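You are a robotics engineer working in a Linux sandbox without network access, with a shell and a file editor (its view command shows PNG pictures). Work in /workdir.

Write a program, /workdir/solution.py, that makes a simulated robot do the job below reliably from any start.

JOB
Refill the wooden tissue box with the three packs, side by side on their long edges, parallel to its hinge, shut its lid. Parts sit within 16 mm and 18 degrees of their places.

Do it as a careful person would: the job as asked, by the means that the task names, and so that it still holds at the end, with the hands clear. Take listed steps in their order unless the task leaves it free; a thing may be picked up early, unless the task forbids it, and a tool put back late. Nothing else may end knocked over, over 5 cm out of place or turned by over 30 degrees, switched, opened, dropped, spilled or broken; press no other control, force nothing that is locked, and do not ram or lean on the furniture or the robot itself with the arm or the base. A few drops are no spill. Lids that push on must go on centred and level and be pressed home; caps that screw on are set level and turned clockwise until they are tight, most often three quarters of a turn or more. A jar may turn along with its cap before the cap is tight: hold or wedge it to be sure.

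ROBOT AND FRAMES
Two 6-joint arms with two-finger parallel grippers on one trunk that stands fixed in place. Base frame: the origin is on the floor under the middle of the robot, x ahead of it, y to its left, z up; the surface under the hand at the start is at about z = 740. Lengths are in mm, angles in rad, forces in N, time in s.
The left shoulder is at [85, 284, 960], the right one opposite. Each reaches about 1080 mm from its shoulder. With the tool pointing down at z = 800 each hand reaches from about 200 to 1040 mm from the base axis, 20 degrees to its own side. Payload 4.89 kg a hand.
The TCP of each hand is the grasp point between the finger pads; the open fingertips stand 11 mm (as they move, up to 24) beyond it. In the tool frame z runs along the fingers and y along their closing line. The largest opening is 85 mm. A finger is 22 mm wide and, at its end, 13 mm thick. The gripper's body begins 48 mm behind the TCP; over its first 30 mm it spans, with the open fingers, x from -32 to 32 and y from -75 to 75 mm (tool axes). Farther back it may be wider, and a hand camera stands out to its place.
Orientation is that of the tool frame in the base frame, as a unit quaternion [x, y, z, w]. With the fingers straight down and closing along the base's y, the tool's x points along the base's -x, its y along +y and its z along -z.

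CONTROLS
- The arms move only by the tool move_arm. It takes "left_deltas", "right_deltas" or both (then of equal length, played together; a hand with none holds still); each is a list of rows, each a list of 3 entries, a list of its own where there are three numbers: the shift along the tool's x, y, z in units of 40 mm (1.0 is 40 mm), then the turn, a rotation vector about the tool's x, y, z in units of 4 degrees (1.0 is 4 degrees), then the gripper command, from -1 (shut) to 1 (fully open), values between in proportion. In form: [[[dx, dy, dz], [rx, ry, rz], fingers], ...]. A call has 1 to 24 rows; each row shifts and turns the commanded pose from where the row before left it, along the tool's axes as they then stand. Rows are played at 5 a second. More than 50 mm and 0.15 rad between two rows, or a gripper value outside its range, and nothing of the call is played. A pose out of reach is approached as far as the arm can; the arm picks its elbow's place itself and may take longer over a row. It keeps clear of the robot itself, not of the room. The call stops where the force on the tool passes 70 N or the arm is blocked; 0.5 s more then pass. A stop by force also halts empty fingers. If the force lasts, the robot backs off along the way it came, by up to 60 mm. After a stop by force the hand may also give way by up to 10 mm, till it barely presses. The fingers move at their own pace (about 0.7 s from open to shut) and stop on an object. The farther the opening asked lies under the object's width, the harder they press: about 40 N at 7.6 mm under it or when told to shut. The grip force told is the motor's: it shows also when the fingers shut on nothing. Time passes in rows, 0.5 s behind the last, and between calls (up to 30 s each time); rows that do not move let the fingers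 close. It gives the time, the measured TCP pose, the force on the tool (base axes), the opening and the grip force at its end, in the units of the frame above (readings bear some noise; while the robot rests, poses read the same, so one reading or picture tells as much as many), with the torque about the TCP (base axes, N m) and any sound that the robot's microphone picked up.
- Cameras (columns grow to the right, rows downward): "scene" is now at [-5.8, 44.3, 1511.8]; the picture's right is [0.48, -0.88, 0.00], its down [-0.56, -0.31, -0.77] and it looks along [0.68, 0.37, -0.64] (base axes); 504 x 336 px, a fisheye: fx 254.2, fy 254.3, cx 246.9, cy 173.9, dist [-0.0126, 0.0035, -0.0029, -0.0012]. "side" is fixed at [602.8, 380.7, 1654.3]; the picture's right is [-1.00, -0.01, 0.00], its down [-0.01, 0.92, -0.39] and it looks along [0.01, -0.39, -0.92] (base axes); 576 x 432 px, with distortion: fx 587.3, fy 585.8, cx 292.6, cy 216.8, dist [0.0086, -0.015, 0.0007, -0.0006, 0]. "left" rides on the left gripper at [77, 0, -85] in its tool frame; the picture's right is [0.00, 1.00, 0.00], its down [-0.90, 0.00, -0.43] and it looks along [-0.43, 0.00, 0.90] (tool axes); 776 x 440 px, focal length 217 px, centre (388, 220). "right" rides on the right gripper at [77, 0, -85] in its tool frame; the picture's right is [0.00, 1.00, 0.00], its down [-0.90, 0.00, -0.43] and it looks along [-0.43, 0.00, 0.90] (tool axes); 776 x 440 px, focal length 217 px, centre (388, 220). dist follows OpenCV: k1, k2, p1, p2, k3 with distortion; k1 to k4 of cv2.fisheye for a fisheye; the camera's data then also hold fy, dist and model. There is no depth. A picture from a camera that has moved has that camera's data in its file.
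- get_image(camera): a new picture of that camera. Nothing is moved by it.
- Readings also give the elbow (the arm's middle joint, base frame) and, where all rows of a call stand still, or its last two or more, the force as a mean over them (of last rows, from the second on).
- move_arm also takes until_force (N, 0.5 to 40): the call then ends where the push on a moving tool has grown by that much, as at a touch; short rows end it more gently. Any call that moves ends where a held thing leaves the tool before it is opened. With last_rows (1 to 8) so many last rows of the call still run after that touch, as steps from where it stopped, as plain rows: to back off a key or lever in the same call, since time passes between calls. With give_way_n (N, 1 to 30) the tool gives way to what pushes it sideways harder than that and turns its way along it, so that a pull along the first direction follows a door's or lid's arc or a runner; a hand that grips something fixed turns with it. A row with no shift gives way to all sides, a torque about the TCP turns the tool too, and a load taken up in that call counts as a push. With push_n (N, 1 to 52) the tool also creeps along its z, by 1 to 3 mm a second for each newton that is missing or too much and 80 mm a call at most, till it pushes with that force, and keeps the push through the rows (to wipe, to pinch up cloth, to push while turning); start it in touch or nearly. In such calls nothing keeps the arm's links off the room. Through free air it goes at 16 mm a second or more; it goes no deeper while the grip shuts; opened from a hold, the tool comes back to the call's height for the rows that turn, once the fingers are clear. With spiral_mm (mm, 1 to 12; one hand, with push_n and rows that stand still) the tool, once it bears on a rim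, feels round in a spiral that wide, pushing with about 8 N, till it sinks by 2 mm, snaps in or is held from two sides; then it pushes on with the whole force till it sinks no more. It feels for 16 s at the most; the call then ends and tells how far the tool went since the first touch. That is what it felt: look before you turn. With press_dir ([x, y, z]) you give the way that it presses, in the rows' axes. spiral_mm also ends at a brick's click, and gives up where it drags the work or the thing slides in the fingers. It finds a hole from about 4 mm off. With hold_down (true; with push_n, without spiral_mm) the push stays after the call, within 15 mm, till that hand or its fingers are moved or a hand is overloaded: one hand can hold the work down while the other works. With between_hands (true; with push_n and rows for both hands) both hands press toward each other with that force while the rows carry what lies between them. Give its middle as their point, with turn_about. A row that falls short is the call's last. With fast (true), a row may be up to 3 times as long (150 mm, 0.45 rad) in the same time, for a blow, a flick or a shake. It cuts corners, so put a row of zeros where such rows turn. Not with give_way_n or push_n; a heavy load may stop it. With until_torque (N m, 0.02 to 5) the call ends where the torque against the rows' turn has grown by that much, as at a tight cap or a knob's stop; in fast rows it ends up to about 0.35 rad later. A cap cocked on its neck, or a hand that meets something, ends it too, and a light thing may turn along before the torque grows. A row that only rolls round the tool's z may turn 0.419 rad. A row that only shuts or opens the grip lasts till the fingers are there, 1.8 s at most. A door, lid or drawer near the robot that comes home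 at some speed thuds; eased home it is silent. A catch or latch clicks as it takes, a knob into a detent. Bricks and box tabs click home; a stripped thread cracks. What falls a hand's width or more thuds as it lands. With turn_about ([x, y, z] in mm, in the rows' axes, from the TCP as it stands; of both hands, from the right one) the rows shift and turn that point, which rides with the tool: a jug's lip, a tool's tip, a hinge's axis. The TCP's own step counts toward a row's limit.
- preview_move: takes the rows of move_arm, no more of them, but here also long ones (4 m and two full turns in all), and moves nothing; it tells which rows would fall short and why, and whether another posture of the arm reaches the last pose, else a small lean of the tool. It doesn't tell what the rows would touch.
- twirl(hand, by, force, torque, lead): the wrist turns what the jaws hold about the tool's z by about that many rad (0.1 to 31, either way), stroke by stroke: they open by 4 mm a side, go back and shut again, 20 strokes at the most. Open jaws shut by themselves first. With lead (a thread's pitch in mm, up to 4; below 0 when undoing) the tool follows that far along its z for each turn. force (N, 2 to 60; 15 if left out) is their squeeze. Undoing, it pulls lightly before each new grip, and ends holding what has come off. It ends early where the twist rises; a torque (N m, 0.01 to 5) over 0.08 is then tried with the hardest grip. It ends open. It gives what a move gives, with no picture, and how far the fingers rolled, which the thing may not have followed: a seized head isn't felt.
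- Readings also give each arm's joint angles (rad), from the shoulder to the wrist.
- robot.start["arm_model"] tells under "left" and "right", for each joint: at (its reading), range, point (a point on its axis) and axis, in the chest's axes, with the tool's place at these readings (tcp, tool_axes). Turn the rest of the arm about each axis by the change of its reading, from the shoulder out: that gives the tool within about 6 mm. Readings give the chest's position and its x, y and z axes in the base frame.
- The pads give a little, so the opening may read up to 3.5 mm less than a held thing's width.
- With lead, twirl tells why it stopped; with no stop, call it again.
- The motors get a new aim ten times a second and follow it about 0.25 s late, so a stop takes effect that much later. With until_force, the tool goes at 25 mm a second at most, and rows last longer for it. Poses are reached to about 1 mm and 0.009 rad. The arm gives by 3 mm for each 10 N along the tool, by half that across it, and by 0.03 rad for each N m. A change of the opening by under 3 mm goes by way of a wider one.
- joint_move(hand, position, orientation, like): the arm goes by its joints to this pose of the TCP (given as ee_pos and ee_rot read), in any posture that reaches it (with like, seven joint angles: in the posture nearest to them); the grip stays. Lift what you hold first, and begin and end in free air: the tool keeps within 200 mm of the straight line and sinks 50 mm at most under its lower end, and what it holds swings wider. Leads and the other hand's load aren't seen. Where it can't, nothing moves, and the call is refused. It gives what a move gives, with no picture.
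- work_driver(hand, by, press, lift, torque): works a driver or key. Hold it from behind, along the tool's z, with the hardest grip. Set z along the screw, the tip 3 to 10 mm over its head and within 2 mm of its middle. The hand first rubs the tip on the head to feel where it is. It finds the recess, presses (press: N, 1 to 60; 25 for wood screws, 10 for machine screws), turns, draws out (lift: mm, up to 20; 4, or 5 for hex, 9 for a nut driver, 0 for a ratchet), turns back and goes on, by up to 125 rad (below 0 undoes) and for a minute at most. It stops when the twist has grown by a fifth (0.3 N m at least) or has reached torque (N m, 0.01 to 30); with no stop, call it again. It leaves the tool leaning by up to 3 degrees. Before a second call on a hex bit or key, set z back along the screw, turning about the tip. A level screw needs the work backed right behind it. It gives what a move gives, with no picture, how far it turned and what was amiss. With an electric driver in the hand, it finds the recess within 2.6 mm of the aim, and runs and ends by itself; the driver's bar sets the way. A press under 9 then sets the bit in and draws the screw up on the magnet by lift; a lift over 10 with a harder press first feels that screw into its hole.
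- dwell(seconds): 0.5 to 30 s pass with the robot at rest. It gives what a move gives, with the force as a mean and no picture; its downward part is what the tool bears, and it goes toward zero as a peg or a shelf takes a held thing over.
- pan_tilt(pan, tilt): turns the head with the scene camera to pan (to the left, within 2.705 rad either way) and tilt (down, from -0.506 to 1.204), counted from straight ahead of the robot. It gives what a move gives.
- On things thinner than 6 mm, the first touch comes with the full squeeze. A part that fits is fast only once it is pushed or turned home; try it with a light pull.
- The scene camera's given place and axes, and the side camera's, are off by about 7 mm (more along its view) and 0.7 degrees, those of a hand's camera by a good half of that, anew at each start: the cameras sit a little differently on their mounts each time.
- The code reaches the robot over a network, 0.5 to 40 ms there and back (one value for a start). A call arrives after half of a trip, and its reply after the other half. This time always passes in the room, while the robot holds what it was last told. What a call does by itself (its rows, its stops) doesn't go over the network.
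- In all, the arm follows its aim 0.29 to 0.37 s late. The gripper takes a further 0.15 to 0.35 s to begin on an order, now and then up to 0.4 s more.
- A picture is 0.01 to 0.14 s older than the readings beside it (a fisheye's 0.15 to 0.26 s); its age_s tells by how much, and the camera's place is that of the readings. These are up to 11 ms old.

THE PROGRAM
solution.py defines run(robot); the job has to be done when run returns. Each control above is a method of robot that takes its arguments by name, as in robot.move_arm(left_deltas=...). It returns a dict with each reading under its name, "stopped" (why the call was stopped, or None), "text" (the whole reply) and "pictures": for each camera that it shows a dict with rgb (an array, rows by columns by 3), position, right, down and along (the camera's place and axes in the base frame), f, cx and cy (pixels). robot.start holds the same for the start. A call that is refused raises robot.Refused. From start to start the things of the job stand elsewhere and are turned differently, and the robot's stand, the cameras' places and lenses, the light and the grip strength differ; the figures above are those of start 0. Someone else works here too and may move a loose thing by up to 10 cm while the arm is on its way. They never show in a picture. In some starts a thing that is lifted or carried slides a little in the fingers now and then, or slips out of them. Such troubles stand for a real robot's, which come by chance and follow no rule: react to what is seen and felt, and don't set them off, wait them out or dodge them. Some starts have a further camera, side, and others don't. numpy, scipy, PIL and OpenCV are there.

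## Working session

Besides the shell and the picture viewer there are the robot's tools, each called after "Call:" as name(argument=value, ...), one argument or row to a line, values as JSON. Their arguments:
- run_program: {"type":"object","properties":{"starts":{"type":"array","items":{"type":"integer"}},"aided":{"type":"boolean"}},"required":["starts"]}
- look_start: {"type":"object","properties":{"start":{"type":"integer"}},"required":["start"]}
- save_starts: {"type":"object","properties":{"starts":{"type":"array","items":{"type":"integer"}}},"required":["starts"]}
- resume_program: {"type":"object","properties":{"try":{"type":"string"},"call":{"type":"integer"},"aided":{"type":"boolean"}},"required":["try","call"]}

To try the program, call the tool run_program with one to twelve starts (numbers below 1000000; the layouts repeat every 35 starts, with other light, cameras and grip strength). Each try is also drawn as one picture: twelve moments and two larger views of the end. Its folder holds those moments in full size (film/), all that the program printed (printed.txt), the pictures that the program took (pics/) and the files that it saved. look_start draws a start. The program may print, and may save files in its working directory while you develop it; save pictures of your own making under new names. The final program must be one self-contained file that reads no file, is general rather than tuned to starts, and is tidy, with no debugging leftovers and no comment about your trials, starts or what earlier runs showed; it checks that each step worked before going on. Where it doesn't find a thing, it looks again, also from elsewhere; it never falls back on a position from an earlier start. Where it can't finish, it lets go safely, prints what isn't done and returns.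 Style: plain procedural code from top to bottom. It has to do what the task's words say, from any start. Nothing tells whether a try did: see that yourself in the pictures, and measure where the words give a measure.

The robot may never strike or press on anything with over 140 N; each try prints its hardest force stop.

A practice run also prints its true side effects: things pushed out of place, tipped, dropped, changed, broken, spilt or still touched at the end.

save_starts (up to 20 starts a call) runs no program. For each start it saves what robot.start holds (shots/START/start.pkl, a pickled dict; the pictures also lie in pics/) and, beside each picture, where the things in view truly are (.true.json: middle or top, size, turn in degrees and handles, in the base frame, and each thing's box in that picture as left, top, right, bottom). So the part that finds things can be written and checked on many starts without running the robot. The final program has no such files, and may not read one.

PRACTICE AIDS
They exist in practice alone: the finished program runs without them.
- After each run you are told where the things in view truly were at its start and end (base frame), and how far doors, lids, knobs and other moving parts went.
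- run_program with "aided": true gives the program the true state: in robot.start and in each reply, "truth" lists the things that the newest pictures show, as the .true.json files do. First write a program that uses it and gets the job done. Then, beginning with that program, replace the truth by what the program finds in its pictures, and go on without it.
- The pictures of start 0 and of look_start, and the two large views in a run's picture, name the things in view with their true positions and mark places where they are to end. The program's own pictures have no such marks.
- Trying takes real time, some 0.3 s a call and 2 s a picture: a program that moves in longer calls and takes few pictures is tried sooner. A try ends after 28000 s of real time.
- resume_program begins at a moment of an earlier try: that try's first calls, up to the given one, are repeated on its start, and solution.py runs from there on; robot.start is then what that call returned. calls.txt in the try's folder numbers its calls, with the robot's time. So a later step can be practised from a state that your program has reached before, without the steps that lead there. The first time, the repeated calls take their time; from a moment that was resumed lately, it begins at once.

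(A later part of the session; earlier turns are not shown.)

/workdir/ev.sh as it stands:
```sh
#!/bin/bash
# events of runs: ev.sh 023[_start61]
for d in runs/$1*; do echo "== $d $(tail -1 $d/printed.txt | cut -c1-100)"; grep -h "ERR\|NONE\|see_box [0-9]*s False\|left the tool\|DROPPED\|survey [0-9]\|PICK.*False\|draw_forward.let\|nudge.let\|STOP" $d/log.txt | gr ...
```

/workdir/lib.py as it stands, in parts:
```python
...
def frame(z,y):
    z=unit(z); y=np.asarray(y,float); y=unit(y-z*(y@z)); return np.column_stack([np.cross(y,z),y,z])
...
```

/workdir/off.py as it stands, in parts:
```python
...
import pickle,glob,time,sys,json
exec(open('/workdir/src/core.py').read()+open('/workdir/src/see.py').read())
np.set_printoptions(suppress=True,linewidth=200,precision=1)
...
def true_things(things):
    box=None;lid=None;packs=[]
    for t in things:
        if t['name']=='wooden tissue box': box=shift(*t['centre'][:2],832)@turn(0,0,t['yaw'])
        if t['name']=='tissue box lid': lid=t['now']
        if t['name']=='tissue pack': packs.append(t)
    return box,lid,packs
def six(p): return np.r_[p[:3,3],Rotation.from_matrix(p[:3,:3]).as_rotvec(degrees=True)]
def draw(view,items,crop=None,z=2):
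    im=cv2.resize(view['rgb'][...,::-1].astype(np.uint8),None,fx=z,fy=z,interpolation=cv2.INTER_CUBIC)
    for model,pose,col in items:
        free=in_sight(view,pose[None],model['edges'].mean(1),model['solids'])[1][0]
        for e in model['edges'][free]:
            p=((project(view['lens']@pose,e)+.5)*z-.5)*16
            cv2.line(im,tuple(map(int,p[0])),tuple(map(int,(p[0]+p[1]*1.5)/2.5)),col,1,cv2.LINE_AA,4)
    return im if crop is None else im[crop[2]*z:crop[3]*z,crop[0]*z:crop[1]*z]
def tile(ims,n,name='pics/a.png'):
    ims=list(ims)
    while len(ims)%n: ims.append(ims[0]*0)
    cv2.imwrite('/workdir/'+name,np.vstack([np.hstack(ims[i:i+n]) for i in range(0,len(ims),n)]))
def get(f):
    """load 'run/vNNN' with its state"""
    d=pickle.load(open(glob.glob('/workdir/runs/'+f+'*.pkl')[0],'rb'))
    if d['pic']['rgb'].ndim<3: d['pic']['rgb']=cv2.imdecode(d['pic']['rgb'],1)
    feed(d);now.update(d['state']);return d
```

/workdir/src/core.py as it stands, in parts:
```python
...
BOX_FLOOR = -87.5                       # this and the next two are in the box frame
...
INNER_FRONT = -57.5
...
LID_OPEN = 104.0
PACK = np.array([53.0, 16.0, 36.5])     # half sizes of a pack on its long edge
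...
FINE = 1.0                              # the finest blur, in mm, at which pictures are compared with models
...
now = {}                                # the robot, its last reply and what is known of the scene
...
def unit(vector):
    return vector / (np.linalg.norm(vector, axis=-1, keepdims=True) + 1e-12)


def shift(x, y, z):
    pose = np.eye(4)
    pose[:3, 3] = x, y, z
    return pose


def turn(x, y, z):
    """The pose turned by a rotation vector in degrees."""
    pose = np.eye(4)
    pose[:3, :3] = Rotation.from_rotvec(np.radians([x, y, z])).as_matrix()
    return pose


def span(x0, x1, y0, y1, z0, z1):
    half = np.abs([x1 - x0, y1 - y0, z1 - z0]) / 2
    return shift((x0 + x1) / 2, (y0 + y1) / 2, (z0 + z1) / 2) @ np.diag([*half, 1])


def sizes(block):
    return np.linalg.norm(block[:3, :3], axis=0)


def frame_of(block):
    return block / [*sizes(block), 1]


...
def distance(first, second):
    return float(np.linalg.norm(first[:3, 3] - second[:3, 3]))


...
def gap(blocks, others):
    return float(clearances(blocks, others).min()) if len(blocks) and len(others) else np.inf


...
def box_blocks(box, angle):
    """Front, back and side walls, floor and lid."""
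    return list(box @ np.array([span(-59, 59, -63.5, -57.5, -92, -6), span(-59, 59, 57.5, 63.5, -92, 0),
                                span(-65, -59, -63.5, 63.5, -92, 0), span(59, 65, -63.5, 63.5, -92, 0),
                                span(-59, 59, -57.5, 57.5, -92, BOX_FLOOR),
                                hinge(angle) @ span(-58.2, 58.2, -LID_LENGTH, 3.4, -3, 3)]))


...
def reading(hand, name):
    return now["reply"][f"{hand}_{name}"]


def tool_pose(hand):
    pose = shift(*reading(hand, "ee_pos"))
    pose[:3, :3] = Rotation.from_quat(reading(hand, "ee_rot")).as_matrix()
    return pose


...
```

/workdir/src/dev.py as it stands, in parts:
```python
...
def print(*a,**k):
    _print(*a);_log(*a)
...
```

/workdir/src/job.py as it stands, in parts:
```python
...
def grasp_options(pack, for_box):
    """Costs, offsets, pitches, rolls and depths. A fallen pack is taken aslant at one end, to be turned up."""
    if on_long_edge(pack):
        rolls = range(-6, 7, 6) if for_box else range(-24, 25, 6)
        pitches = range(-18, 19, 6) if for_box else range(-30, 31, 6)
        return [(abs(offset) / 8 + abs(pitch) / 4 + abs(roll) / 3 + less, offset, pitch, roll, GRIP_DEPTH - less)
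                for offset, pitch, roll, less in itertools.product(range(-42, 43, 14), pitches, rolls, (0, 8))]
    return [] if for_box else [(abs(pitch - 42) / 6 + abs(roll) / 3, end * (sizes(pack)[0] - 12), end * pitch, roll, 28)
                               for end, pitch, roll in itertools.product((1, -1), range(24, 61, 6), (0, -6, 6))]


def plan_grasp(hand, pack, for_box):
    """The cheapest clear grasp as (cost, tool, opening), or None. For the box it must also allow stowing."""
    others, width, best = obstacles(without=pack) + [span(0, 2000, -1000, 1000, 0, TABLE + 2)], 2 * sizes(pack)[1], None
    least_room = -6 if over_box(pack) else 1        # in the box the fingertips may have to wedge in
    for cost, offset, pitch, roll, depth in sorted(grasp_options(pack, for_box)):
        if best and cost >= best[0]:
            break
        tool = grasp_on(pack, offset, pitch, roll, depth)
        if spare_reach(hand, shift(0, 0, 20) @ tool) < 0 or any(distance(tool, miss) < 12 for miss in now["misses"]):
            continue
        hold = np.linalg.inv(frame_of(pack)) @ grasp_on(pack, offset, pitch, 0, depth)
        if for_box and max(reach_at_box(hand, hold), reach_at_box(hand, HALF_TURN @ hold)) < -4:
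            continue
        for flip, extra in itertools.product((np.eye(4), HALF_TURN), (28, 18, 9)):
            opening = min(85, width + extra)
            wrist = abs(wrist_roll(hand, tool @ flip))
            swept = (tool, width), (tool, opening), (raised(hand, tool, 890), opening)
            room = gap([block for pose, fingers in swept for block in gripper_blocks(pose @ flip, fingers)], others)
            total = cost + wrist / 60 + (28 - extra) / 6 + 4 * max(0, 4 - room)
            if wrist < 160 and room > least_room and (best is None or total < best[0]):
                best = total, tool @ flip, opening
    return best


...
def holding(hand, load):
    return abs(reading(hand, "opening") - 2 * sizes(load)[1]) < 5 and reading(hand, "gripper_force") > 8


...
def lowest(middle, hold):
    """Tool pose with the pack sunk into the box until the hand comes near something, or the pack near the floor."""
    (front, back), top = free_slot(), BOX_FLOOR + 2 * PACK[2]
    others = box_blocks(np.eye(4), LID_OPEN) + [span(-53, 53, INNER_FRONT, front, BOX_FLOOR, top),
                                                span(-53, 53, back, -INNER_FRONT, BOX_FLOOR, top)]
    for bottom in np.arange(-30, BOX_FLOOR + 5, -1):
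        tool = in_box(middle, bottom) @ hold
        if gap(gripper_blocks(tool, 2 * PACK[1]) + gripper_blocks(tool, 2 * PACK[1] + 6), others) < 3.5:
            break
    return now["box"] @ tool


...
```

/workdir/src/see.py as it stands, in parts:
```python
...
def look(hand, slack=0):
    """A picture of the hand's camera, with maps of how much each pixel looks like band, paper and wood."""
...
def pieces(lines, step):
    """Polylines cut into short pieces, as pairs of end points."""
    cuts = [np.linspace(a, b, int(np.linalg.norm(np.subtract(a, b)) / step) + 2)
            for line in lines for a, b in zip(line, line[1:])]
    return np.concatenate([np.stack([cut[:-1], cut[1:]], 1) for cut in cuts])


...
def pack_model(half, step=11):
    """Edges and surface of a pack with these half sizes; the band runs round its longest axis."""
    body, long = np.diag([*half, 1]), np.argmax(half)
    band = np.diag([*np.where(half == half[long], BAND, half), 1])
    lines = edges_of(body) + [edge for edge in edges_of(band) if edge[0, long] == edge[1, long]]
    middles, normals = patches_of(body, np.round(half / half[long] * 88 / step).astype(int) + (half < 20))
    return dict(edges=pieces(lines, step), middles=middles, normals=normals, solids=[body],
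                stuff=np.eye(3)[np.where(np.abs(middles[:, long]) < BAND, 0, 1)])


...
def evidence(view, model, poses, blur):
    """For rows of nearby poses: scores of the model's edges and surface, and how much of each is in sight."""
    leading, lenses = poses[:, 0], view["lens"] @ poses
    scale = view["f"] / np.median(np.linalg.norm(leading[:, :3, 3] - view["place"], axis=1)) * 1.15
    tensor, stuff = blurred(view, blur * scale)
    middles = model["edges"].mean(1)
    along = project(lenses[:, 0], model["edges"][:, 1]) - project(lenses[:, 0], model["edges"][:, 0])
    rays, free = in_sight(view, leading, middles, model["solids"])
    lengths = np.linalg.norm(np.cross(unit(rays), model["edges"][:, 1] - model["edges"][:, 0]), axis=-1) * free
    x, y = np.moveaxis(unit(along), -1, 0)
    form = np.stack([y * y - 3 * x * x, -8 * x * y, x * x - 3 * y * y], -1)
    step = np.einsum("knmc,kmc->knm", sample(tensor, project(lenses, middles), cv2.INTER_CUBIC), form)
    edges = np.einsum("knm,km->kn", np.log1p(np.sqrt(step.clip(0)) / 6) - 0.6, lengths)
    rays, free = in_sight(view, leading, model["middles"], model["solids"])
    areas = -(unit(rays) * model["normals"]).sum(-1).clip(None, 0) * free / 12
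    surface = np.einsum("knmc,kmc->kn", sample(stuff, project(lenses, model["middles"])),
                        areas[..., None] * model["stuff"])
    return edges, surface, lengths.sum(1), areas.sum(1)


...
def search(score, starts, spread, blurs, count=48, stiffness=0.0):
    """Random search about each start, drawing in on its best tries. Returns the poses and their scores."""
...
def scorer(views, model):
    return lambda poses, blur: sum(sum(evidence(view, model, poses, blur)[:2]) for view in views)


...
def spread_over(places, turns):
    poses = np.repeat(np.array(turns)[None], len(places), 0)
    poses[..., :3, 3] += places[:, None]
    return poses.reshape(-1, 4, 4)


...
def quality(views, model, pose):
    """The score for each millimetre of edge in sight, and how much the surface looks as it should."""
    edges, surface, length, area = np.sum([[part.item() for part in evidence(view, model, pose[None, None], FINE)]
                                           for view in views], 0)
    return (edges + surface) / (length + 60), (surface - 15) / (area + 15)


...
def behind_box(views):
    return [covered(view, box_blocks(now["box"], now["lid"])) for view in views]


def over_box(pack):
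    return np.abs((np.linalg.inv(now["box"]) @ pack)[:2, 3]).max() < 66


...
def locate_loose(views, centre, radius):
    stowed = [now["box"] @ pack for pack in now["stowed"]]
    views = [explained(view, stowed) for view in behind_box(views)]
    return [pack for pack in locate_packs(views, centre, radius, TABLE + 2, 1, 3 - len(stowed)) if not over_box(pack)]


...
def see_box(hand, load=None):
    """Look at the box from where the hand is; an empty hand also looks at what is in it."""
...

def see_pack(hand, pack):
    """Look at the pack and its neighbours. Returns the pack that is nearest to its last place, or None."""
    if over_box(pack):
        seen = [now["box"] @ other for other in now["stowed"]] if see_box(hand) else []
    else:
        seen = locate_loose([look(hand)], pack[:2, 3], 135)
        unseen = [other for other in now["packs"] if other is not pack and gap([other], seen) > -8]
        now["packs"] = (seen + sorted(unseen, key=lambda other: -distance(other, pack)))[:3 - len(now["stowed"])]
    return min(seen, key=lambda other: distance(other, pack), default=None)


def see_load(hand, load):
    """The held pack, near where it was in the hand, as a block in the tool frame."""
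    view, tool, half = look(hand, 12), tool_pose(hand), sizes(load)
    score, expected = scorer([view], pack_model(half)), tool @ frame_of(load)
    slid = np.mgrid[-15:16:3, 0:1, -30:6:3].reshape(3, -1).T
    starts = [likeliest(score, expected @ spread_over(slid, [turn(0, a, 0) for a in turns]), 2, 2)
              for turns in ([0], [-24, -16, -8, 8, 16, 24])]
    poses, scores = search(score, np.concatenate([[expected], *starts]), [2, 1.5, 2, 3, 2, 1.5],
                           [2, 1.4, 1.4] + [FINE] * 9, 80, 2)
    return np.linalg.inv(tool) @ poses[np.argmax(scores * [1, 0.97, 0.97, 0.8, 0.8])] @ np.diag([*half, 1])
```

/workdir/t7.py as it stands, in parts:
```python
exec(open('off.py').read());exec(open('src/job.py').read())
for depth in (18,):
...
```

```bash
cd /workdir && export OMP_NUM_THREADS=1 OPENBLAS_NUM_THREADS=1 && cat > edit.py <<'E'
class F:
    def __init__(s,p): s.p=p;s.s=open(p).read()
    def rep(s,a,b,n=1):
        assert s.s.count(a)==n,(a,s.s.count(a));s.s=s.s.replace(a,b);open(s.p,'w').write(s.s)
    def between(s,a,b,new):
        i=s.s.index(a);j=s.s.index(b,i) if b else len(s.s);s.s=s.s[:i]+new+s.s[j:];open(s.p,'w').write(s.s)
job,see,core=F('src/job.py'),F('src/see.py'),F('src/core.py')
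E
python3 - <<'E'
exec(open('edit.py').read())
job.rep('''    others = box_blocks(np.eye(4), LID_OPEN) + [span(-53, 53, INNER_FRONT, front, BOX_FLOOR, top),
                                                span(-53, 53, back, -INNER_FRONT, BOX_FLOOR, top)]
    for bottom in np.arange(-30, BOX_FLOOR + 5, -1):''','''    others = [span(-53, 53, INNER_FRONT, front, BOX_FLOOR, top), span(-53, 53, back, -INNER_FRONT, BOX_FLOOR, top),
              *box_blocks(np.eye(4), LID_OPEN + 3)]         # the hand may come close to the lid
    for bottom in np.arange(-30, BOX_FLOOR + 8, -1):''')
job.rep('''    least_room = -6 if over_box(pack) else 1        # in the box the fingertips may have to wedge in
''','')
job.rep('''            if wrist < 160 and room > least_room and''','''            least_room = -5 if over_box(pack) and extra < 10 else 1     # in the box the fingertips may wedge in
            if wrist < 160 and room > least_room and''')
job.rep('''itertools.product((1, -1), range(24, 61, 6), (0, -6, 6))]''','''itertools.product((1, -1), range(30, 61, 6), range(-18, 19, 6))]''')
job.rep('''    return abs(reading(hand, "opening") - 2 * sizes(load)[1]) < 5 and reading(hand, "gripper_force") > 8''','''    return -4 < reading(hand, "opening") - 2 * sizes(load)[1] < 9 and reading(hand, "gripper_force") > 8''')
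see.between('def see_pack(','def see_load','''def see_pack(hand, pack):
    """Look at the pack and its neighbours. Returns the pack that is nearest to its last place, or None."""
    if over_box(pack):
        seen = [now["box"] @ other for other in now["stowed"]] if see_box(hand) else []
    else:
        views, model = behind_box([look(hand)]), pack_model(sizes(pack))
        seen = locate_loose(views, pack[:2, 3], 135)
        if gap([pack], seen) > 0:       # from above a pack on end hides its band, and only its edges show
            (pose,), _ = search(scorer(views, model), frame_of(pack)[None], [3, 3, 1, 0, 0, 3], [3, 2, 1.4, FINE, FINE])
            seen += [pose * [*sizes(pack), 1]] * bool(quality(views, model, pose)[0] > 1.2)
        unseen = [other for other in now["packs"] if other is not pack and gap([other], seen) > -8]
        now["packs"] = (seen + sorted(unseen, key=lambda other: -distance(other, pack)))[:3 - len(now["stowed"])]
    return min(seen, key=lambda other: distance(other, pack), default=None)


def squared_up(hand, load):
    """The held pack centred between the pads, and no more aslant than their opening allows."""
    across = frame_of(load)[:3, 1] * np.sign(load[1, 1])
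    slant, most = np.degrees(np.arcsin(across[2])), 3.3 * max(0, reading(hand, "opening") - 2 * sizes(load)[1] - 0.3)
    load = shift(0, across @ ([0, 0, 12] - load[:3, 3]), 0) @ load
    return shift(0, 0, 12) @ turn(np.clip(slant, -most, most) - slant, 0, 0) @ shift(0, 0, -12) @ load


''')
see.rep('tool @ frame_of(load)\n','tool @ frame_of(squared_up(hand, load))\n')
E
cat t10.py; python3 t10.py see_load 023 2>&1 | tail -12
```

```text
# evaluate all recorded views of runs against truth: t10.py tags runs
exec(open('off.py').read())
E={}
def perr(kind,b,T,f):
    if not T: return print(f,kind,'NO TRUTH')
    t=min(T,key=lambda t:np.linalg.norm(b[:3,3]-t['centre']));F=frame_of(b)
    yaw=np.degrees(np.arctan2(F[1,0],F[0,0]));tilt=np.degrees(np.arccos(min(1,abs(F[2,2]))));tt=t['tilt']%90;tt=min(tt,90-tt)
    e=np.r_[(b[:3,3]-t['centre'])@F[:3,:3],(yaw-t['yaw']+90)%180-90 if t['tilt']<30 else 0,tilt-tt]
    if abs(e[:3]).max()>3.5 or abs(e[3:]).max()>4: print(f,kind,e,sizes(b),t['tilt'],flush=True)
    else: E.setdefault(kind,[]).append(e)
tags=sys.argv[1].split(',')
for run in sys.argv[2:]:
    V=[]
    for f in sorted(glob.glob('runs/'+run+'/v*.pkl'))[:int(__import__('os').environ.get('N',60))]:
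        f=f[5:].split('_');tag='_'.join(f[2:])[:-4];f='_'.join(f[:2])
        if tag not in tags: continue
        d=get(f);h=d['hand'];box,lid,T=true_things(d['truth'])
        if tag=='see_load': perr('load',d['tool']@see_load(h,d['load']),T,f)
        if tag=='survey':
            V.append(look(h))
            if len(V)<2: T0=T;continue
            T=T+T0;views=V;V=[]
            ok=locate_box(views,now['box'] is None);now['packs']=locate_loose(views,(830,0),450)
            if len(now['packs'])+len(now['stowed'])<3: print(f,'missing',len(now['packs']),len(now['stowed']))
            for p in now['packs']: perr('survey',p,T,f)
        if tag=='see_box':
            ok=see_box(h,d['load'])
            if d['load'] is None and now['lid']>50:
                n=sum(np.linalg.norm(np.array(t['centre'][:2])-box[:2,3])<66 for t in T)
                if n!=len(now['stowed']): print(f,'count',n,len(now['stowed']))
                for p in now['stowed']: perr('in',now['box']@p,T,f)
        if tag in('see_box','survey') and box is not None and lid is not None:
            e=six(np.linalg.inv(box)@now['box'])[[0,1,5]]
            if not ok or abs(e).max()>2.5 or abs(now['lid']-lid)>4: print(f,tag,ok,e,now['lid'],lid)
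            else: E.setdefault(tag+str(lid>50),[]).append(e)
        if tag=='see_pack':
            now['packs']=[];p=see_pack(h,d['pack'])
            if p is None: print(f,'pack none')
            for q in now['packs']: perr('pack' if q is p else 'other',q,T,f)
for k,e in E.items(): print(k,len(e),'mean',np.mean(e,0),'sd',np.std(e,0),'max',np.abs(e).max(0))
```

```bash
cd /workdir && export OMP_NUM_THREADS=1 OPENBLAS_NUM_THREADS=1 && (python3 t10.py see_load '023_*' '022_*' '019_*' '018_*' 2>&1 | tail -22) & cd /workdir; export OMP_NUM_THREADS=1 OPENBLAS_NUM_THREADS=1; N=40 python3 t10.py see_pack '023_start62' > /tmp/o2 2>&1; wait; tail -5 /tmp/o2
```

```text
023_start59/v033 load [-4.8  0.1  2.5  1.3 -8.9] [53.  16.  36.5] 11
023_start59/v035 load [-3.2  0.2  1.2  1.2 -5.9] [53.  16.  36.5] 9
019_start48/v014 load [-2.5 -0.5 -6.  -0.5 -4.8] [53.  16.  36.5] 9
load 53 mean [ 0.3 -0.1 -0.2  0.1  0.3] sd [0.8 0.8 0.5 0.6 0.7] max [3.1 2.2 1.4 2.3 2.3]
pack 8 mean [ 0.3 -0.4 -0.5  0.   0. ] sd [0.5 0.3 0.5 0.1 0. ] max [1.2 0.9 1.1 0.3 0. ]
other 1 mean [ 0.2  1.3 -1.  -0.2  0. ] sd [0. 0. 0. 0. 0.] max [0.2 1.3 1.  0.2 0. ]
```

```bash
cd /workdir && export OMP_NUM_THREADS=1 OPENBLAS_NUM_THREADS=1 && cat > t11.py <<'E'
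exec(open('off.py').read())
ims=[]
for f in sys.argv[1:]:
    d=get(f);h=d['hand'];box,lid,T=true_things(d['truth'])
    _s=search
    def search(*a,**k):
        p,s=_s(*a,**k)
        for q,v in zip(p,s): print('  ',round(v),six(np.linalg.inv(d['tool'])@q),np.linalg.norm([q[:3,3]-t['centre'] for t in T],axis=1).min().round(1),round(np.degrees(np.arccos(min(1,abs(q[2,2]))))))
        return p,s
    print(f,'was',six(frame_of(d['load'])),'true tilt',min(T,key=lambda t:np.linalg.norm(t['centre']-d['tool'][:3,3]))['tilt'])
    l=see_load(h,d['load']);search=_s
    v=look(h);ims.append(draw(v,[(pack_model(sizes(l)),d['tool']@frame_of(l),(0,0,255))],(218,558,60,400),2))
tile(ims,2)
E
python3 t11.py 023_start59/v033 023_start59/v035 019_start48/v014 023_start59/v032
```

```text
023_start59/v033 was [ 27.2   0.3  52.9  -0.6 161.7  -0.1] true tilt 11
   465 [ 25.7  -0.1  60.3   1.2 159.5   0.6] 5.4 2
   463 [ 21.5  -0.1  72.4  -0.2 163.   -0.1] 11.5 1
   452 [ 26.5   0.3  60.3  -1.  161.1   1.3] 6.2 1
   553 [ 19.6   1.5  63.9   1.2 153.3  -2.6] 3.6 9
   480 [  9.1   1.1  63.8   2.  138.6  -2.8] 11.7 23
023_start59/v035 was [ 25.4  -0.9  60.3  -0.5 159.    3.3] true tilt 9
   522 [ 23.4  -0.1  61.2   0.7 156.2   1. ] 3.4 3
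   522 [ 23.5   1.6  61.6   1.5 156.5  -3.1] 4.0 5
   394 [ 21.9  -0.8  71.   -0.8 156.7   2.2] 10.2 2
   555 [ 20.2   0.2  62.2   0.4 151.7   0.2] 1.2 7
   454 [ 27.5   0.1  64.5   0.  164.   -0. ] 8.2 6
019_start48/v014 was [ 14.3  -0.5  43.9  -0.1 179.9  -0.1] true tilt 9
   396 [ 13.1  -0.7  51.7   0.6 174.7  -0.2] 4.3 5
   508 [ 12.2  -0.2  60.7  -0.7 175.8   1.1] 6.5 4
   286 [ 21.8  -2.3  42.8   1.6 179.   -0.7] 16.8 1
   526 [  6.2   1.7  51.4   0.3 163.8  -2.9] 5.2 16
   343 [  16.4    0.3   63.     1.1 -176.2    0.8] 10.6 4
023_start59/v032 was [ 27.5  -2.   54.    0.  161.7   0.1] true tilt 0
   631 [ 27.2   0.   52.9  -0.8 161.6   0.6] 0.3 0
   632 [ 27.2   0.4  52.9  -0.6 161.6  -0.3] 0.6 1
   409 [ 19.4   0.8  64.4  -2.4 160.4   1.8] 13.8 2
   546 [ 28.4   0.   53.3   1.7 167.    0.1] 1.5 5
   624 [ 26.7   0.8  53.2  -0.2 161.   -1.4] 1.1 2
```

View /workdir/pics/a.png

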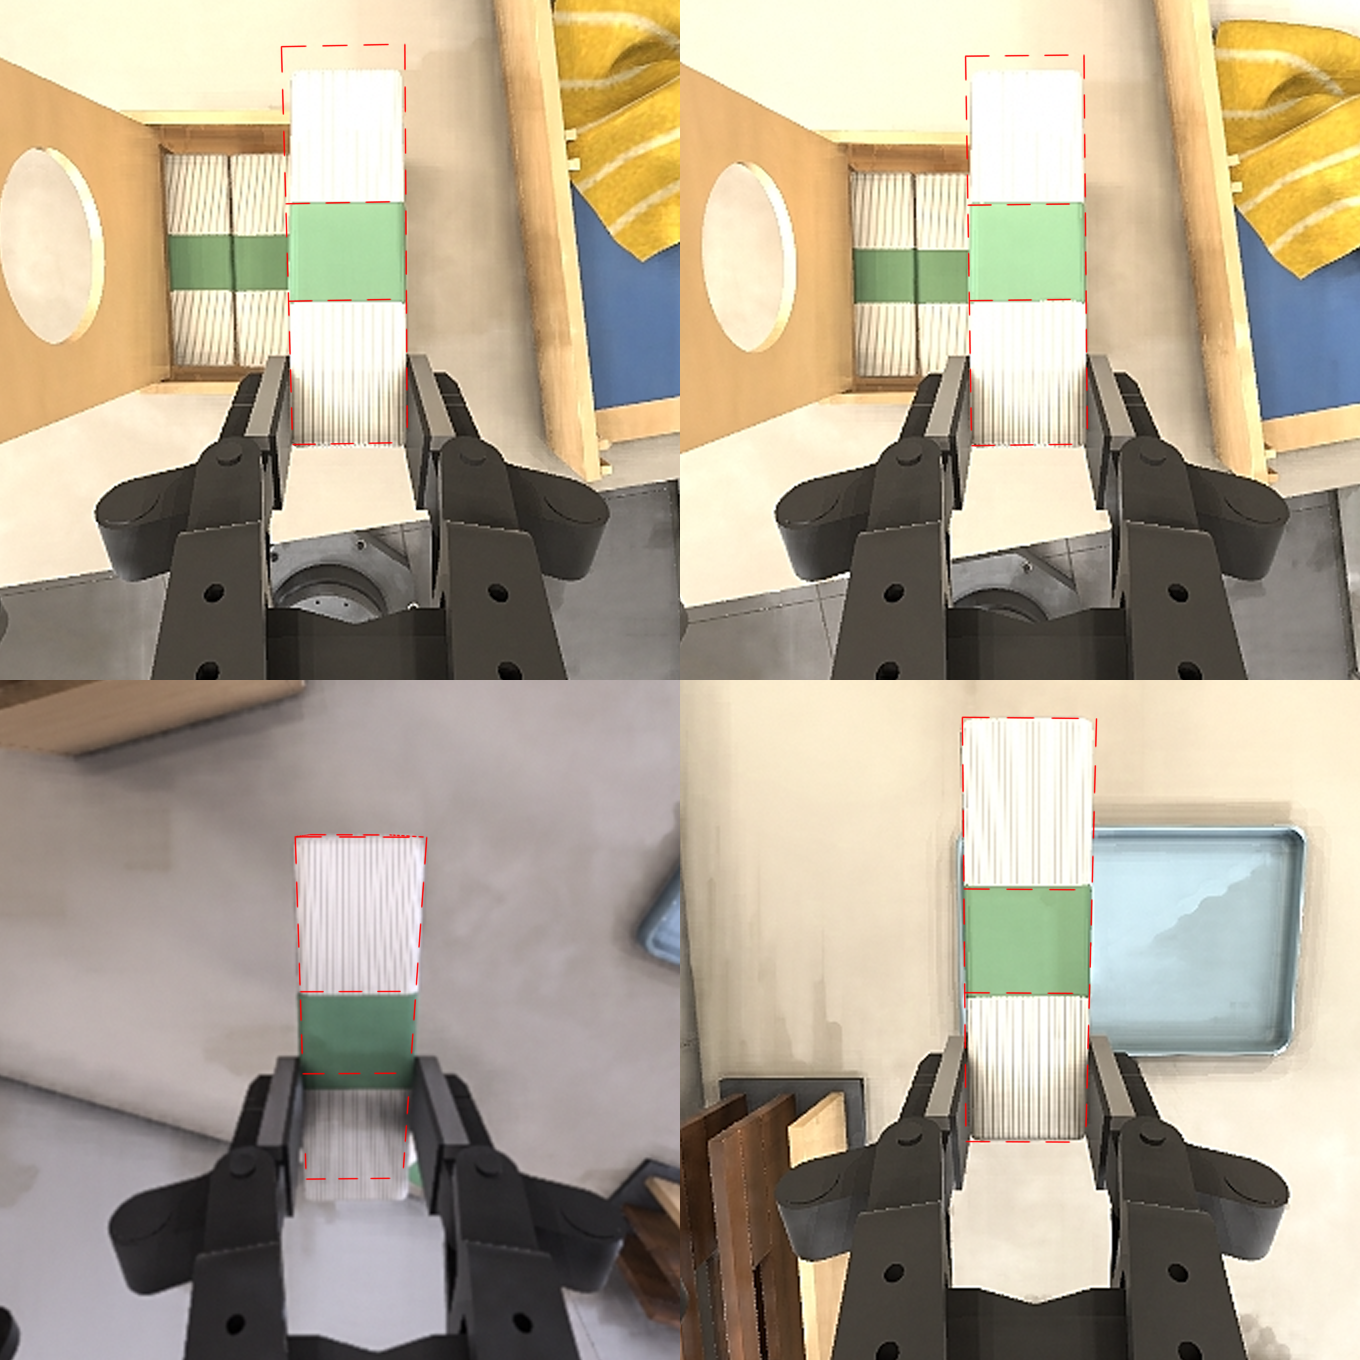

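```bash
cd /workdir && export OMP_NUM_THREADS=1 OPENBLAS_NUM_THREADS=1 && cp src/see.py src/see_023.py && python3 - <<'E'
exec(open('edit.py').read())
see.between('def see_load(',None,'''def see_load(hand, load):
    """The held pack, which may have slid and swung between the pads, as a block in the tool frame."""
    view, tool, half = look(hand, 12), tool_pose(hand), sizes(load)
    score, expected = scorer([view], pack_model(half)), tool @ frame_of(squared_up(hand, load))
    slides, swings = np.mgrid[-15:16:1.5, 0:1, -24:6:1.5].reshape(3, -1).T, np.arange(-24, 25, 3)
    slides = slides[np.argsort(np.linalg.norm(slides, axis=1))]
    rows = np.array([expected @ spread_over(slides, [turn(0, swing, 0)]) for swing in swings])
    starts = rows[range(len(rows)), score(rows, 1.2).argmax(1)]
    poses, scores = search(score, starts, [1, 1.5, 1, 2, 1, 1.5], [1.4] + [FINE] * 7, 50, 2)
    return np.linalg.inv(tool) @ poses[np.argmax(scores - 2.5 * np.abs(swings))] @ np.diag([*half, 1])
''')
E
python3 t11.py 023_start59/v033 019_start48/v014 | awk 'NR%2==1 || /was/'; time python3 t10.py see_load '023_*' '022_*' '019_*' '018_*' 2>&1 | tail -22
```

```text
023_start59/v033 was [ 27.2   0.3  52.9  -0.6 161.7  -0.1] true tilt 11
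   449 [ 11.5  -0.4  63.3  -0.8 141.8   0.8] 9.2 20
   521 [ 19.   -0.   59.3  -1.9 147.   -0.9] 2.1 15
   547 [ 19.3   1.   63.4   1.  152.6  -1.6] 3.0 9
   514 [ 20.    1.2  66.    1.1 157.4  -2.1] 5.3 5
   462 [ 22.2  -0.4  73.3  -0.6 164.4   0.3] 12.5 3
   417 [ 32.2   0.2  61.2  -1.1 170.4   1.6] 11.8 9
   407 [ 37.1   0.8  57.7  -3.5 176.    1.6] 17.1 15
   339 [  41.6    0.4   56.2    2.7 -177.    -1.9] 21.8 21
019_start48/v014 was [ 14.3  -0.5  43.9  -0.1 179.9  -0.1] true tilt 9
   493 [  4.4   0.7  49.7  -0.5 159.5  -0.6] 7.5 20
   491 [  6.7  -0.3  53.5  -0.7 165.5   1.4] 3.7 14
   467 [  9.5   0.6  54.8  -0.8 170.8  -1.4] 0.7 9
   499 [ 12.2   0.4  61.1  -0.2 176.3  -0.7] 6.9 4
   362 [  15.6    1.1   62.3   -1.1 -178.2    0.8] 9.5 2
   294 [  21.6   -0.4   59.9    1.6 -171.2   -1.7] 12.7 9
   232 [  25.7   -0.1   61.2    2.4 -165.4   -0.3] 16.9 15
   186 [  -0.5   -1.    59.8    1.2 -158.5   -2.8] 11.9 22
022_start49/v019 load [ 3.7 -0.  -2.   0.6  2.2] [53.  16.  36.5] 3
019_start48/v014 load [-2.5  0.  -6.4 -0.3 -5.4] [53.  16.  36.5] 9
load 54 mean [ 0.1 -0.1 -0.1  0.1  0.2] sd [0.9 0.7 0.8 0.5 0.9] max [2.9 2.  2.8 2.2 2.8]
real	0m25.659s
user	0m26.657s
sys	0m3.451s
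```

```bash
cd /workdir && export OMP_NUM_THREADS=1 OPENBLAS_NUM_THREADS=1 && cat > t12.py <<'E'
exec(open('off.py').read())
ims=[]
for f,idx in (('019_start48/v014',(4,6)),('022_start49/v019',(7,8))):
    d=get(f);h=d['hand'];box,lid,T=true_things(d['truth'])
    _s=search
    def search(*a,**k):
        global P
        P,s=_s(*a,**k);return P,s
    l=see_load(h,d['load']);search=_s;v=look(h,12);m=pack_model(PACK)
    for i in range(2,11):
        q=P[i];print(i,six(np.linalg.inv(d['tool'])@q),np.linalg.norm([q[:3,3]-t['centre'] for t in T],axis=1).min().round(1),[round(x.item()) for x in evidence(v,m,q[None,None],FINE)])
    for i in idx: ims.append(draw(v,[(m,P[i],(0,0,255))],(303,473,100,340),4)[:,:])
tile(ims,4)
E
python3 t12.py
```

```text
2 [  5.4   0.2  51.5  -0.1 162.3   0.6] 5.6 [394, 118, 328, 267]
3 [  6.7  -0.3  53.5  -0.7 165.5   1.4] 3.7 [375, 116, 326, 263]
4 [  8.3   0.2  52.1   0.5 167.2   1.1] 3.0 [382, 115, 324, 261]
5 [  9.5   0.6  54.8  -0.8 170.8  -1.4] 0.7 [354, 113, 321, 257]
6 [ 11.2   0.2  59.9  -0.5 174.   -0.1] 5.5 [336, 112, 319, 253]
7 [ 12.2   0.4  61.1  -0.2 176.3  -0.7] 6.9 [389, 110, 364, 253]
8 [ 14.3  -0.6  61.1  -0.9 179.7   1.7] 7.8 [281, 108, 361, 255]
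9 [  15.6    1.1   62.3   -1.1 -178.2    0.8] 9.5 [260, 102, 361, 257]
10 [  17.3    0.1   62.3    0.8 -175.4    0.3] 10.6 [237, 92, 360, 258]
2 [-11.4  -0.1  41.6   2.5 168.3  -0.9] 15.1 [173, 90, 299, 203]
3 [-11.3  -0.3  45.3   3.4 170.8  -0.8] 16.0 [224, 98, 300, 234]
4 [ -7.6   0.1  43.6   1.5 174.5  -1. ] 11.9 [265, 95, 300, 235]
5 [ -5.3  -0.   43.2   1.8 177.3  -0.5] 9.6 [313, 94, 314, 236]
6 [  -1.4    0.4   41.8   -0.1 -179.2    2.1] 5.5 [335, 92, 314, 236]
7 [  -0.     0.    41.8   -0.3 -177.6    0.4] 4.2 [357, 91, 313, 236]
8 [   2.3   -1.    41.2    0.4 -174.8   -0.6] 2.3 [336, 92, 313, 242]
9 [   2.2   -0.2   44.4   -0.6 -173.3    0.2] 5.0 [286, 95, 325, 257]
10 [   1.     0.1   43.3   -0.4 -169.     1.3] 4.6 [223, 91, 344, 255]
```

View /workdir/pics/a.png

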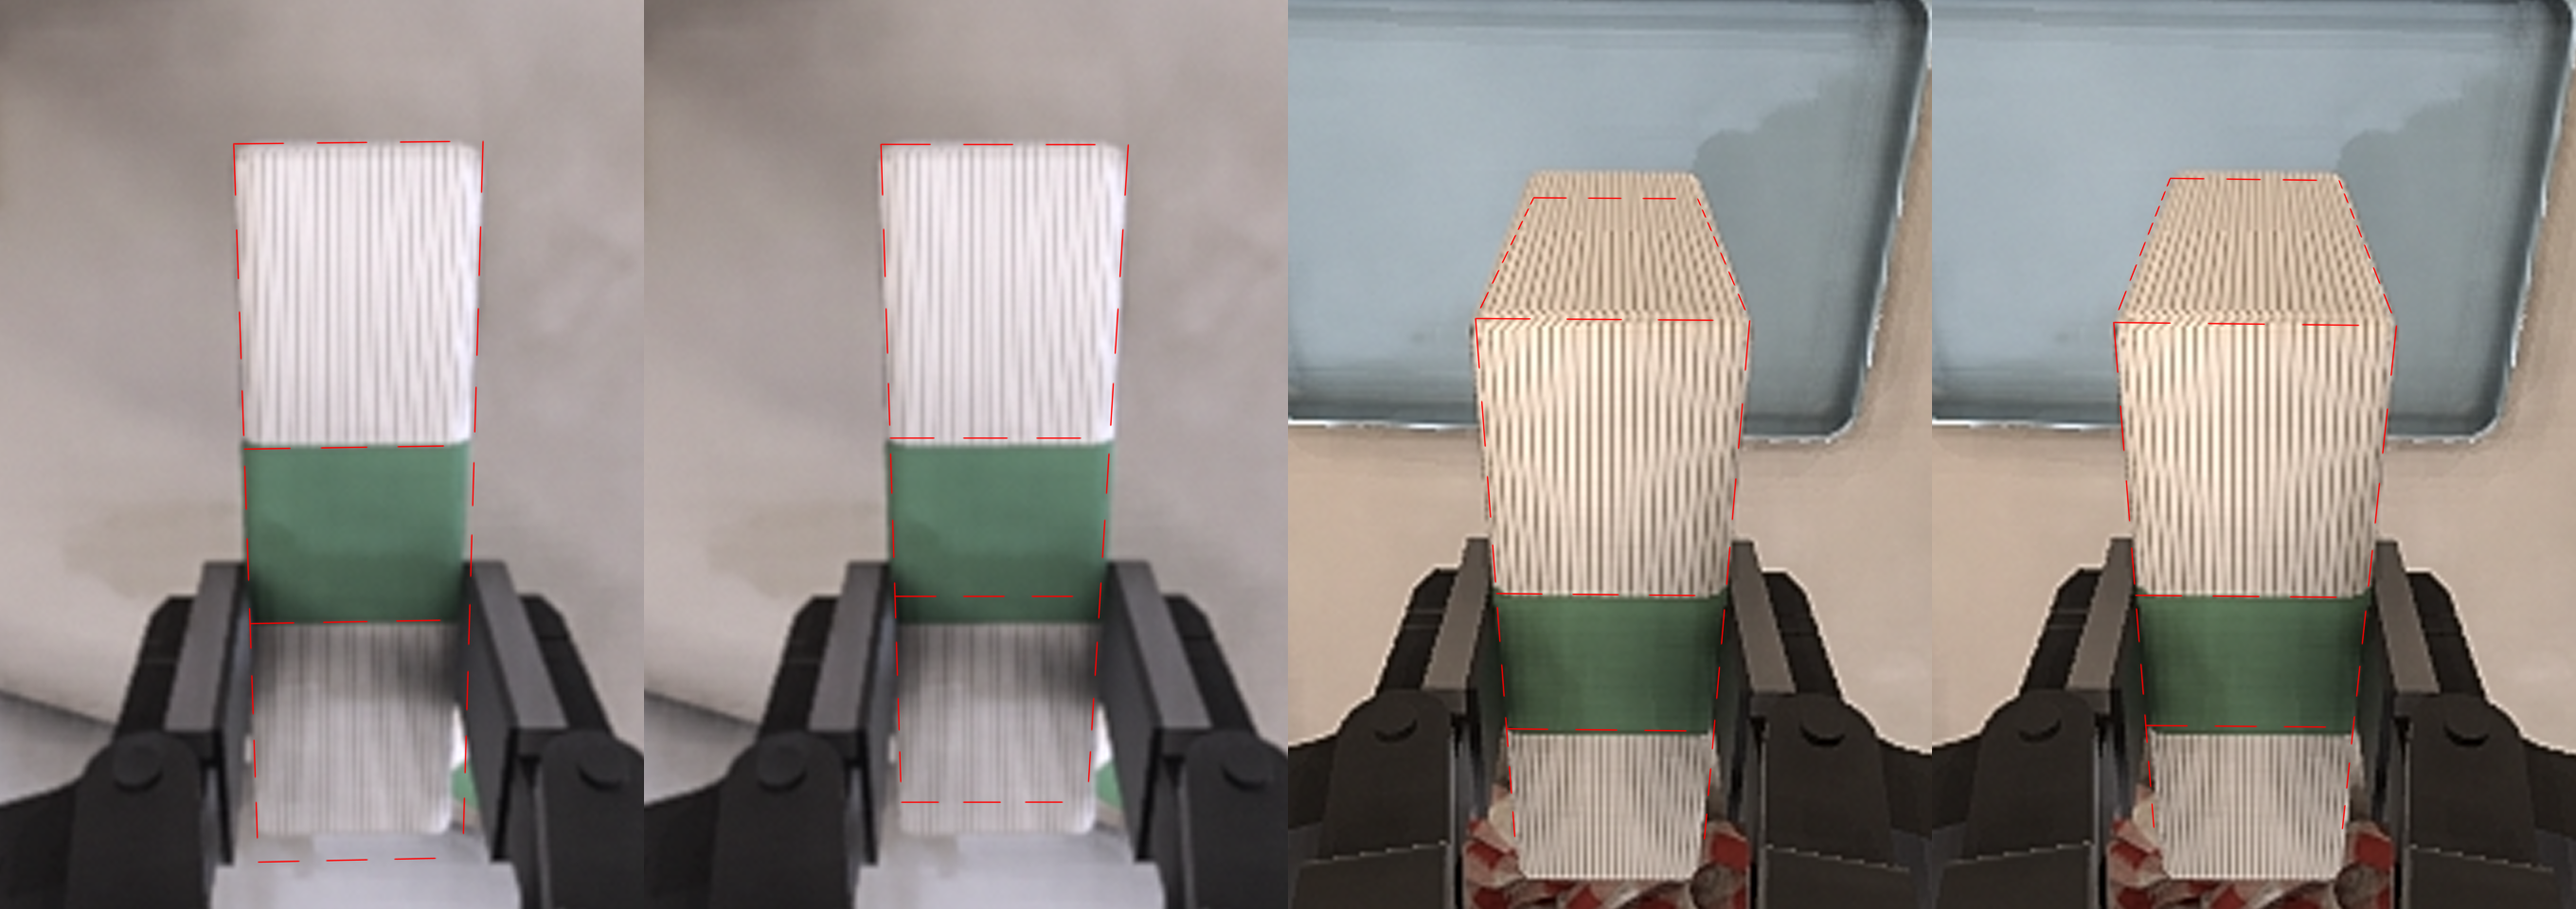

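```bash
cd /workdir && export OMP_NUM_THREADS=1 OPENBLAS_NUM_THREADS=1 && python3 - <<'E'
exec(open('edit.py').read())
see.rep('''    score, expected = scorer([view], pack_model(half)), tool @ frame_of(squared_up(hand, load))
''','''    model, expected = pack_model(half), tool @ frame_of(squared_up(hand, load))
    crosswise = model["edges"][np.ptp(model["edges"][..., 1], axis=1) > 0]      # the paper's stripes cannot mimic these
    score = scorer([view], {**model, "edges": np.concatenate([model["edges"], crosswise, crosswise])})
''')
see.rep('2.5 * np.abs(swings)','3 * np.abs(swings)')
E
time python3 t10.py see_load '023_*' '022_*' '019_*' '018_*' '017_*' 2>&1 | tail -22
```

```text
022_start58/v024 load [ 2.3 -0.8 -7.1 -0.5 22.1] [53.  16.  36.5] 4
019_start48/v014 load [ 3.5  0.1  1.6 -0.   5.6] [53.  16.  36.5] 9
load 66 mean [-0.1 -0.1  0.5  0.   0.3] sd [0.7 0.7 0.8 0.5 0.8] max [2.  1.6 2.6 1.5 2.3]
real	0m33.735s
user	0m35.571s
sys	0m4.632s
```

```bash
cd /workdir && export OMP_NUM_THREADS=1 OPENBLAS_NUM_THREADS=1 && python3 - <<'E'
exec(open('edit.py').read())
see.rep('''    crosswise = model["edges"][np.ptp(model["edges"][..., 1], axis=1) > 0]      # the paper's stripes cannot mimic these
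''','''    crosswise = [(a, b) for a, b in model["edges"] if a[1] != b[1] and a[2] > 0]    # these are unlike the paper's stripes
''')
E
time python3 t10.py see_load '023_*' '022_*' '019_*' '018_*' '017_*' 2>&1 | tail -22; python3 t11.py 022_start58/v024
```

```text
022_start58/v024 load [ 3.2 -1.6 -7.  -1.3 22. ] [53.  16.  36.5] 4
019_start48/v014 load [ 3.5  0.1  1.6 -0.   5.6] [53.  16.  36.5] 9
017_start35/v019 load [-10.7   1.4  -8.8   0.8   8.8] [53.  16.  36.5] 0
load 65 mean [ 0.2 -0.   0.3  0.1  0.4] sd [0.9 0.7 0.7 0.6 1. ] max [3.  1.8 2.2 2.1 3.3]
022_start58/v024 was [ -29.    -1.1   54.8   -0.1 -162.    -0.1] true tilt 4
   416 [-17.9  -0.4  54.6  -0.8 173.7  -1. ] 6.7 24
   492 [-43.3  -1.8  53.5  -0.1 175.9   0.4] 19.1 22
   481 [-39.5  -1.   52.    0.9 178.5   0.5] 15.7 20
   488 [ -22.2   -0.9   50.3   -0.9 -176.7    0.5] 6.3 15
   502 [ -24.4   -1.    54.6   -0.3 -172.4   -0.3] 1.7 11
   546 [ -23.6   -0.5   54.1   -0.9 -171.4    1.9] 2.2 10
   464 [ -26.3    1.    62.3    0.3 -166.9    4.3] 6.6 6
   823 [ -40.6    1.3   68.3    0.7 -163.2    1.3] 20.3 2
   850 [ -36.4   -0.    65.9    1.4 -161.3   -0.1] 15.4 1
   1022 [ -26.    -0.7   56.8   -0.4 -158.8   -0.4] 1.7 3
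   1021 [ -25.1   -0.4   56.    -0.1 -158.7    0.5] 0.7 3
   676 [ -27.3   -1.1   70.6    0.8 -153.     1.1] 14.8 9
   761 [ -33.2   -1.6   54.5    1.1 -150.2   -1.1] 9.0 12
   727 [ -25.1   -0.3   61.7   -1.2 -147.2   -2.8] 5.6 15
   738 [ -23.4    1.4   54.6   -2.4 -143.8    1.5] 2.5 18
   1071 [ -30.6   -0.6   57.4   -0.1 -139.5    0. ] 6.3 22
   1205 [ -21.8   -1.9   63.3    1.8 -135.8   -0. ] 7.9 26
real	0m33.908s
user	0m34.856s
sys	0m5.478s
```

```bash
cd /workdir && export OMP_NUM_THREADS=1 OPENBLAS_NUM_THREADS=1 && cp src/see.py /tmp/see_before.py && (N=30 python3 t10.py see_pack,survey,see_box '023_*' '022_*' > /tmp/o_before 2>&1 &) ; sleep 3; python3 - <<'E'
exec(open('edit.py').read())
see.rep('''    return dict(edges=pieces(lines, step), middles=middles, normals=normals, solids=[body],
''','''    edges = pieces(lines, step)
    return dict(edges=edges, sides=np.trunc(1.001 * edges.mean(1) / half), middles=middles, normals=normals, solids=[body],
''')
see.rep('''    x, y = np.moveaxis(unit(along), -1, 0)
''','''    if "sides" in model:        # the edges of a face that is seen edge-on would all count the same line
        lengths *= np.clip((-unit(rays) * model["sides"]).max(-1) / 0.2, 0, 1)
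    x, y = np.moveaxis(unit(along), -1, 0)
''')
see.between('''    model, expected = pack_model(half), tool''','    slides, swings','''    model, expected = pack_model(half), tool @ frame_of(squared_up(hand, load))
    crosswise = np.ptp(model["edges"][..., 1], axis=1) > 0      # the paper's stripes do not run this way
    model.update({part: np.repeat(model[part], 1 + 2 * crosswise, 0) for part in ("edges", "sides")})
    score = scorer([view], model)
''')
E
time python3 t10.py see_load '023_*' '022_*' '019_*' '018_*' '017_*' 2>&1 | tail -22;  N=30 python3 t10.py see_pack,survey,see_box '023_*' '022_*' > /tmp/o_after 2>&1; cat /tmp/o_before; echo; cat /tmp/o_after
```

```text
019_start48/v014 load [ 3.5  0.1  1.6 -0.   5.6] [53.  16.  36.5] 9
load 67 mean [-0.  -0.1  0.5  0.1  0.2] sd [0.7 0.7 0.8 0.6 0.8] max [2.  2.6 2.7 2.  2.2]
023_start59/v026 other [ 0.9 -3.8 -1.7 -0.6  0. ] [53.  16.  36.5] 0
022_start49/v021 see_box True [ 0.8  4.3 -0.2] 100 104.0
survey 12 mean [-0.2  1.   1.  -0.3  0. ] sd [0.7 0.5 1.4 0.7 0. ] max [2.1 1.6 3.1 1.5 0. ]
surveyFalse 3 mean [-0.1 -0.3  0.6] sd [0.2 1.2 0.2] max [0.4 1.9 0.9]
see_boxFalse 8 mean [-0.  -0.7  0.1] sd [0.6 0.4 0.5] max [1.1 1.4 1. ]
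see_boxTrue 17 mean [-0.1 -0.6  0.1] sd [0.8 0.4 0.1] max [1.2 1.4 0.4]
pack 6 mean [ 0.8 -0.  -0.5  0.   0. ] sd [0.7 0.3 0.8 0.4 0. ] max [1.9 0.5 1.7 0.6 0. ]
surveyTrue 1 mean [-0.6 -2.4  0.5] sd [0. 0. 0.] max [0.6 2.4 0.5]
in 13 mean [-0.   0.2  0.   0.1  0. ] sd [0.8 0.9 0.  0.7 0. ] max [2.4 2.2 0.  2.3 0. ]
other 1 mean [-1.2  1.7  0.7  2.   0. ] sd [0. 0. 0. 0. 0.] max [1.2 1.7 0.7 2.  0. ]

023_start59/v026 other [ 1.7 -5.1 -2.9 -0.3  0. ] [53.  16.  36.5] 0
022_start49/v021 see_box True [ 0.8  4.3 -0.2] 100 104.0
survey 12 mean [-0.3  1.1  1.2 -0.2  0. ] sd [0.7 0.6 1.2 0.7 0. ] max [1.9 1.9 3.1 1.5 0. ]
surveyFalse 3 mean [-0.1 -0.3  0.6] sd [0.2 1.2 0.2] max [0.4 1.9 0.9]
see_boxFalse 8 mean [-0.  -0.7  0.1] sd [0.6 0.4 0.5] max [1.1 1.4 1. ]
see_boxTrue 17 mean [-0.1 -0.6  0.1] sd [0.8 0.4 0.1] max [1.2 1.4 0.4]
pack 6 mean [ 0.9 -0.1 -0.2 -0.   0. ] sd [0.7 0.3 1.  0.4 0. ] max [2.  0.5 1.7 0.6 0. ]
surveyTrue 1 mean [-0.6 -2.4  0.5] sd [0. 0. 0.] max [0.6 2.4 0.5]
in 13 mean [ 0.3  0.2  0.  -0.1  0. ] sd [0.5 0.7 0.  0.4 0. ] max [1.1 1.8 0.  0.6 0. ]
other 1 mean [-0.6  0.8 -0.3  1.9  0. ] sd [0. 0. 0. 0. 0.] max [0.6 0.8 0.3 1.9 0. ]
real	0m42.120s
user	0m37.373s
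sys	0m5.408s
```

```bash
cd /workdir && export OMP_NUM_THREADS=1 OPENBLAS_NUM_THREADS=1; (N=9999 python3 t10.py see_load,see_pack '023_*' '022_*' '019_*' '018_*' > /tmp/o1 2>&1 &) ; N=9999 timeout 570 python3 t10.py see_box,survey '023_start6[0145]' '022_start[456][983]' > /tmp/o2 2>&1; cat /tmp/o1 /tmp/o2
```

```text
023_start59/v026 other [ 1.7 -5.1 -2.9 -0.3  0. ] [53.  16.  36.5] 0
023_start65/v026 pack [  8.2   0.7  -5.4   1.  -10. ] [53.  16.  36.5] 10
023_start65/v027 load [12.2  1.2 -5.6 -0.6 -9. ] [53.  16.  36.5] 10
019_start48/v014 load [ 3.5  0.1  1.6 -0.   5.6] [53.  16.  36.5] 9
019_start48/v018 load [-5.   0.7  5.  -0.9  4. ] [53.  16.  36.5] 0
019_start49/v013 other [ 1.9 -3.6 -3.2 -1.9  0. ] [53.  16.  36.5] 0
019_start51/v023 load [ 5.8  0.4  1.  -0.5  9.9] [53.  16.  36.5] 0
019_start52/v009 other [ 3.6 -2.1 -2.3 -0.   0. ] [53.  16.  36.5] 0
019_start55/v009 load [-3.9  1.1  1.7  0.   6.2] [53.  16.  36.5] 0
019_start55/v014 load [-4.1  0.6  2.1  0.3  6. ] [53.  16.  36.5] 0
018_start40/v008 other [ 1.5 -3.6 -2.9  0.4  0. ] [53.  16.  36.5] 0
pack 146 mean [ 0.1 -0.1 -0.4  0.   0. ] sd [0.9 0.6 0.8 0.3 0.3] max [3.2 1.5 2.6 1.2 3.3]
load 185 mean [ 0.1 -0.1  0.5  0.   0.4] sd [0.9 0.7 0.9 0.6 0.9] max [3.5 2.6 3.2 2.1 4. ]
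other 32 mean [ 0.  -0.5 -0.7  0.   0.1] sd [1.  1.4 0.9 0.7 0.4] max [2.2 3.4 2.7 1.9 2.5]
```

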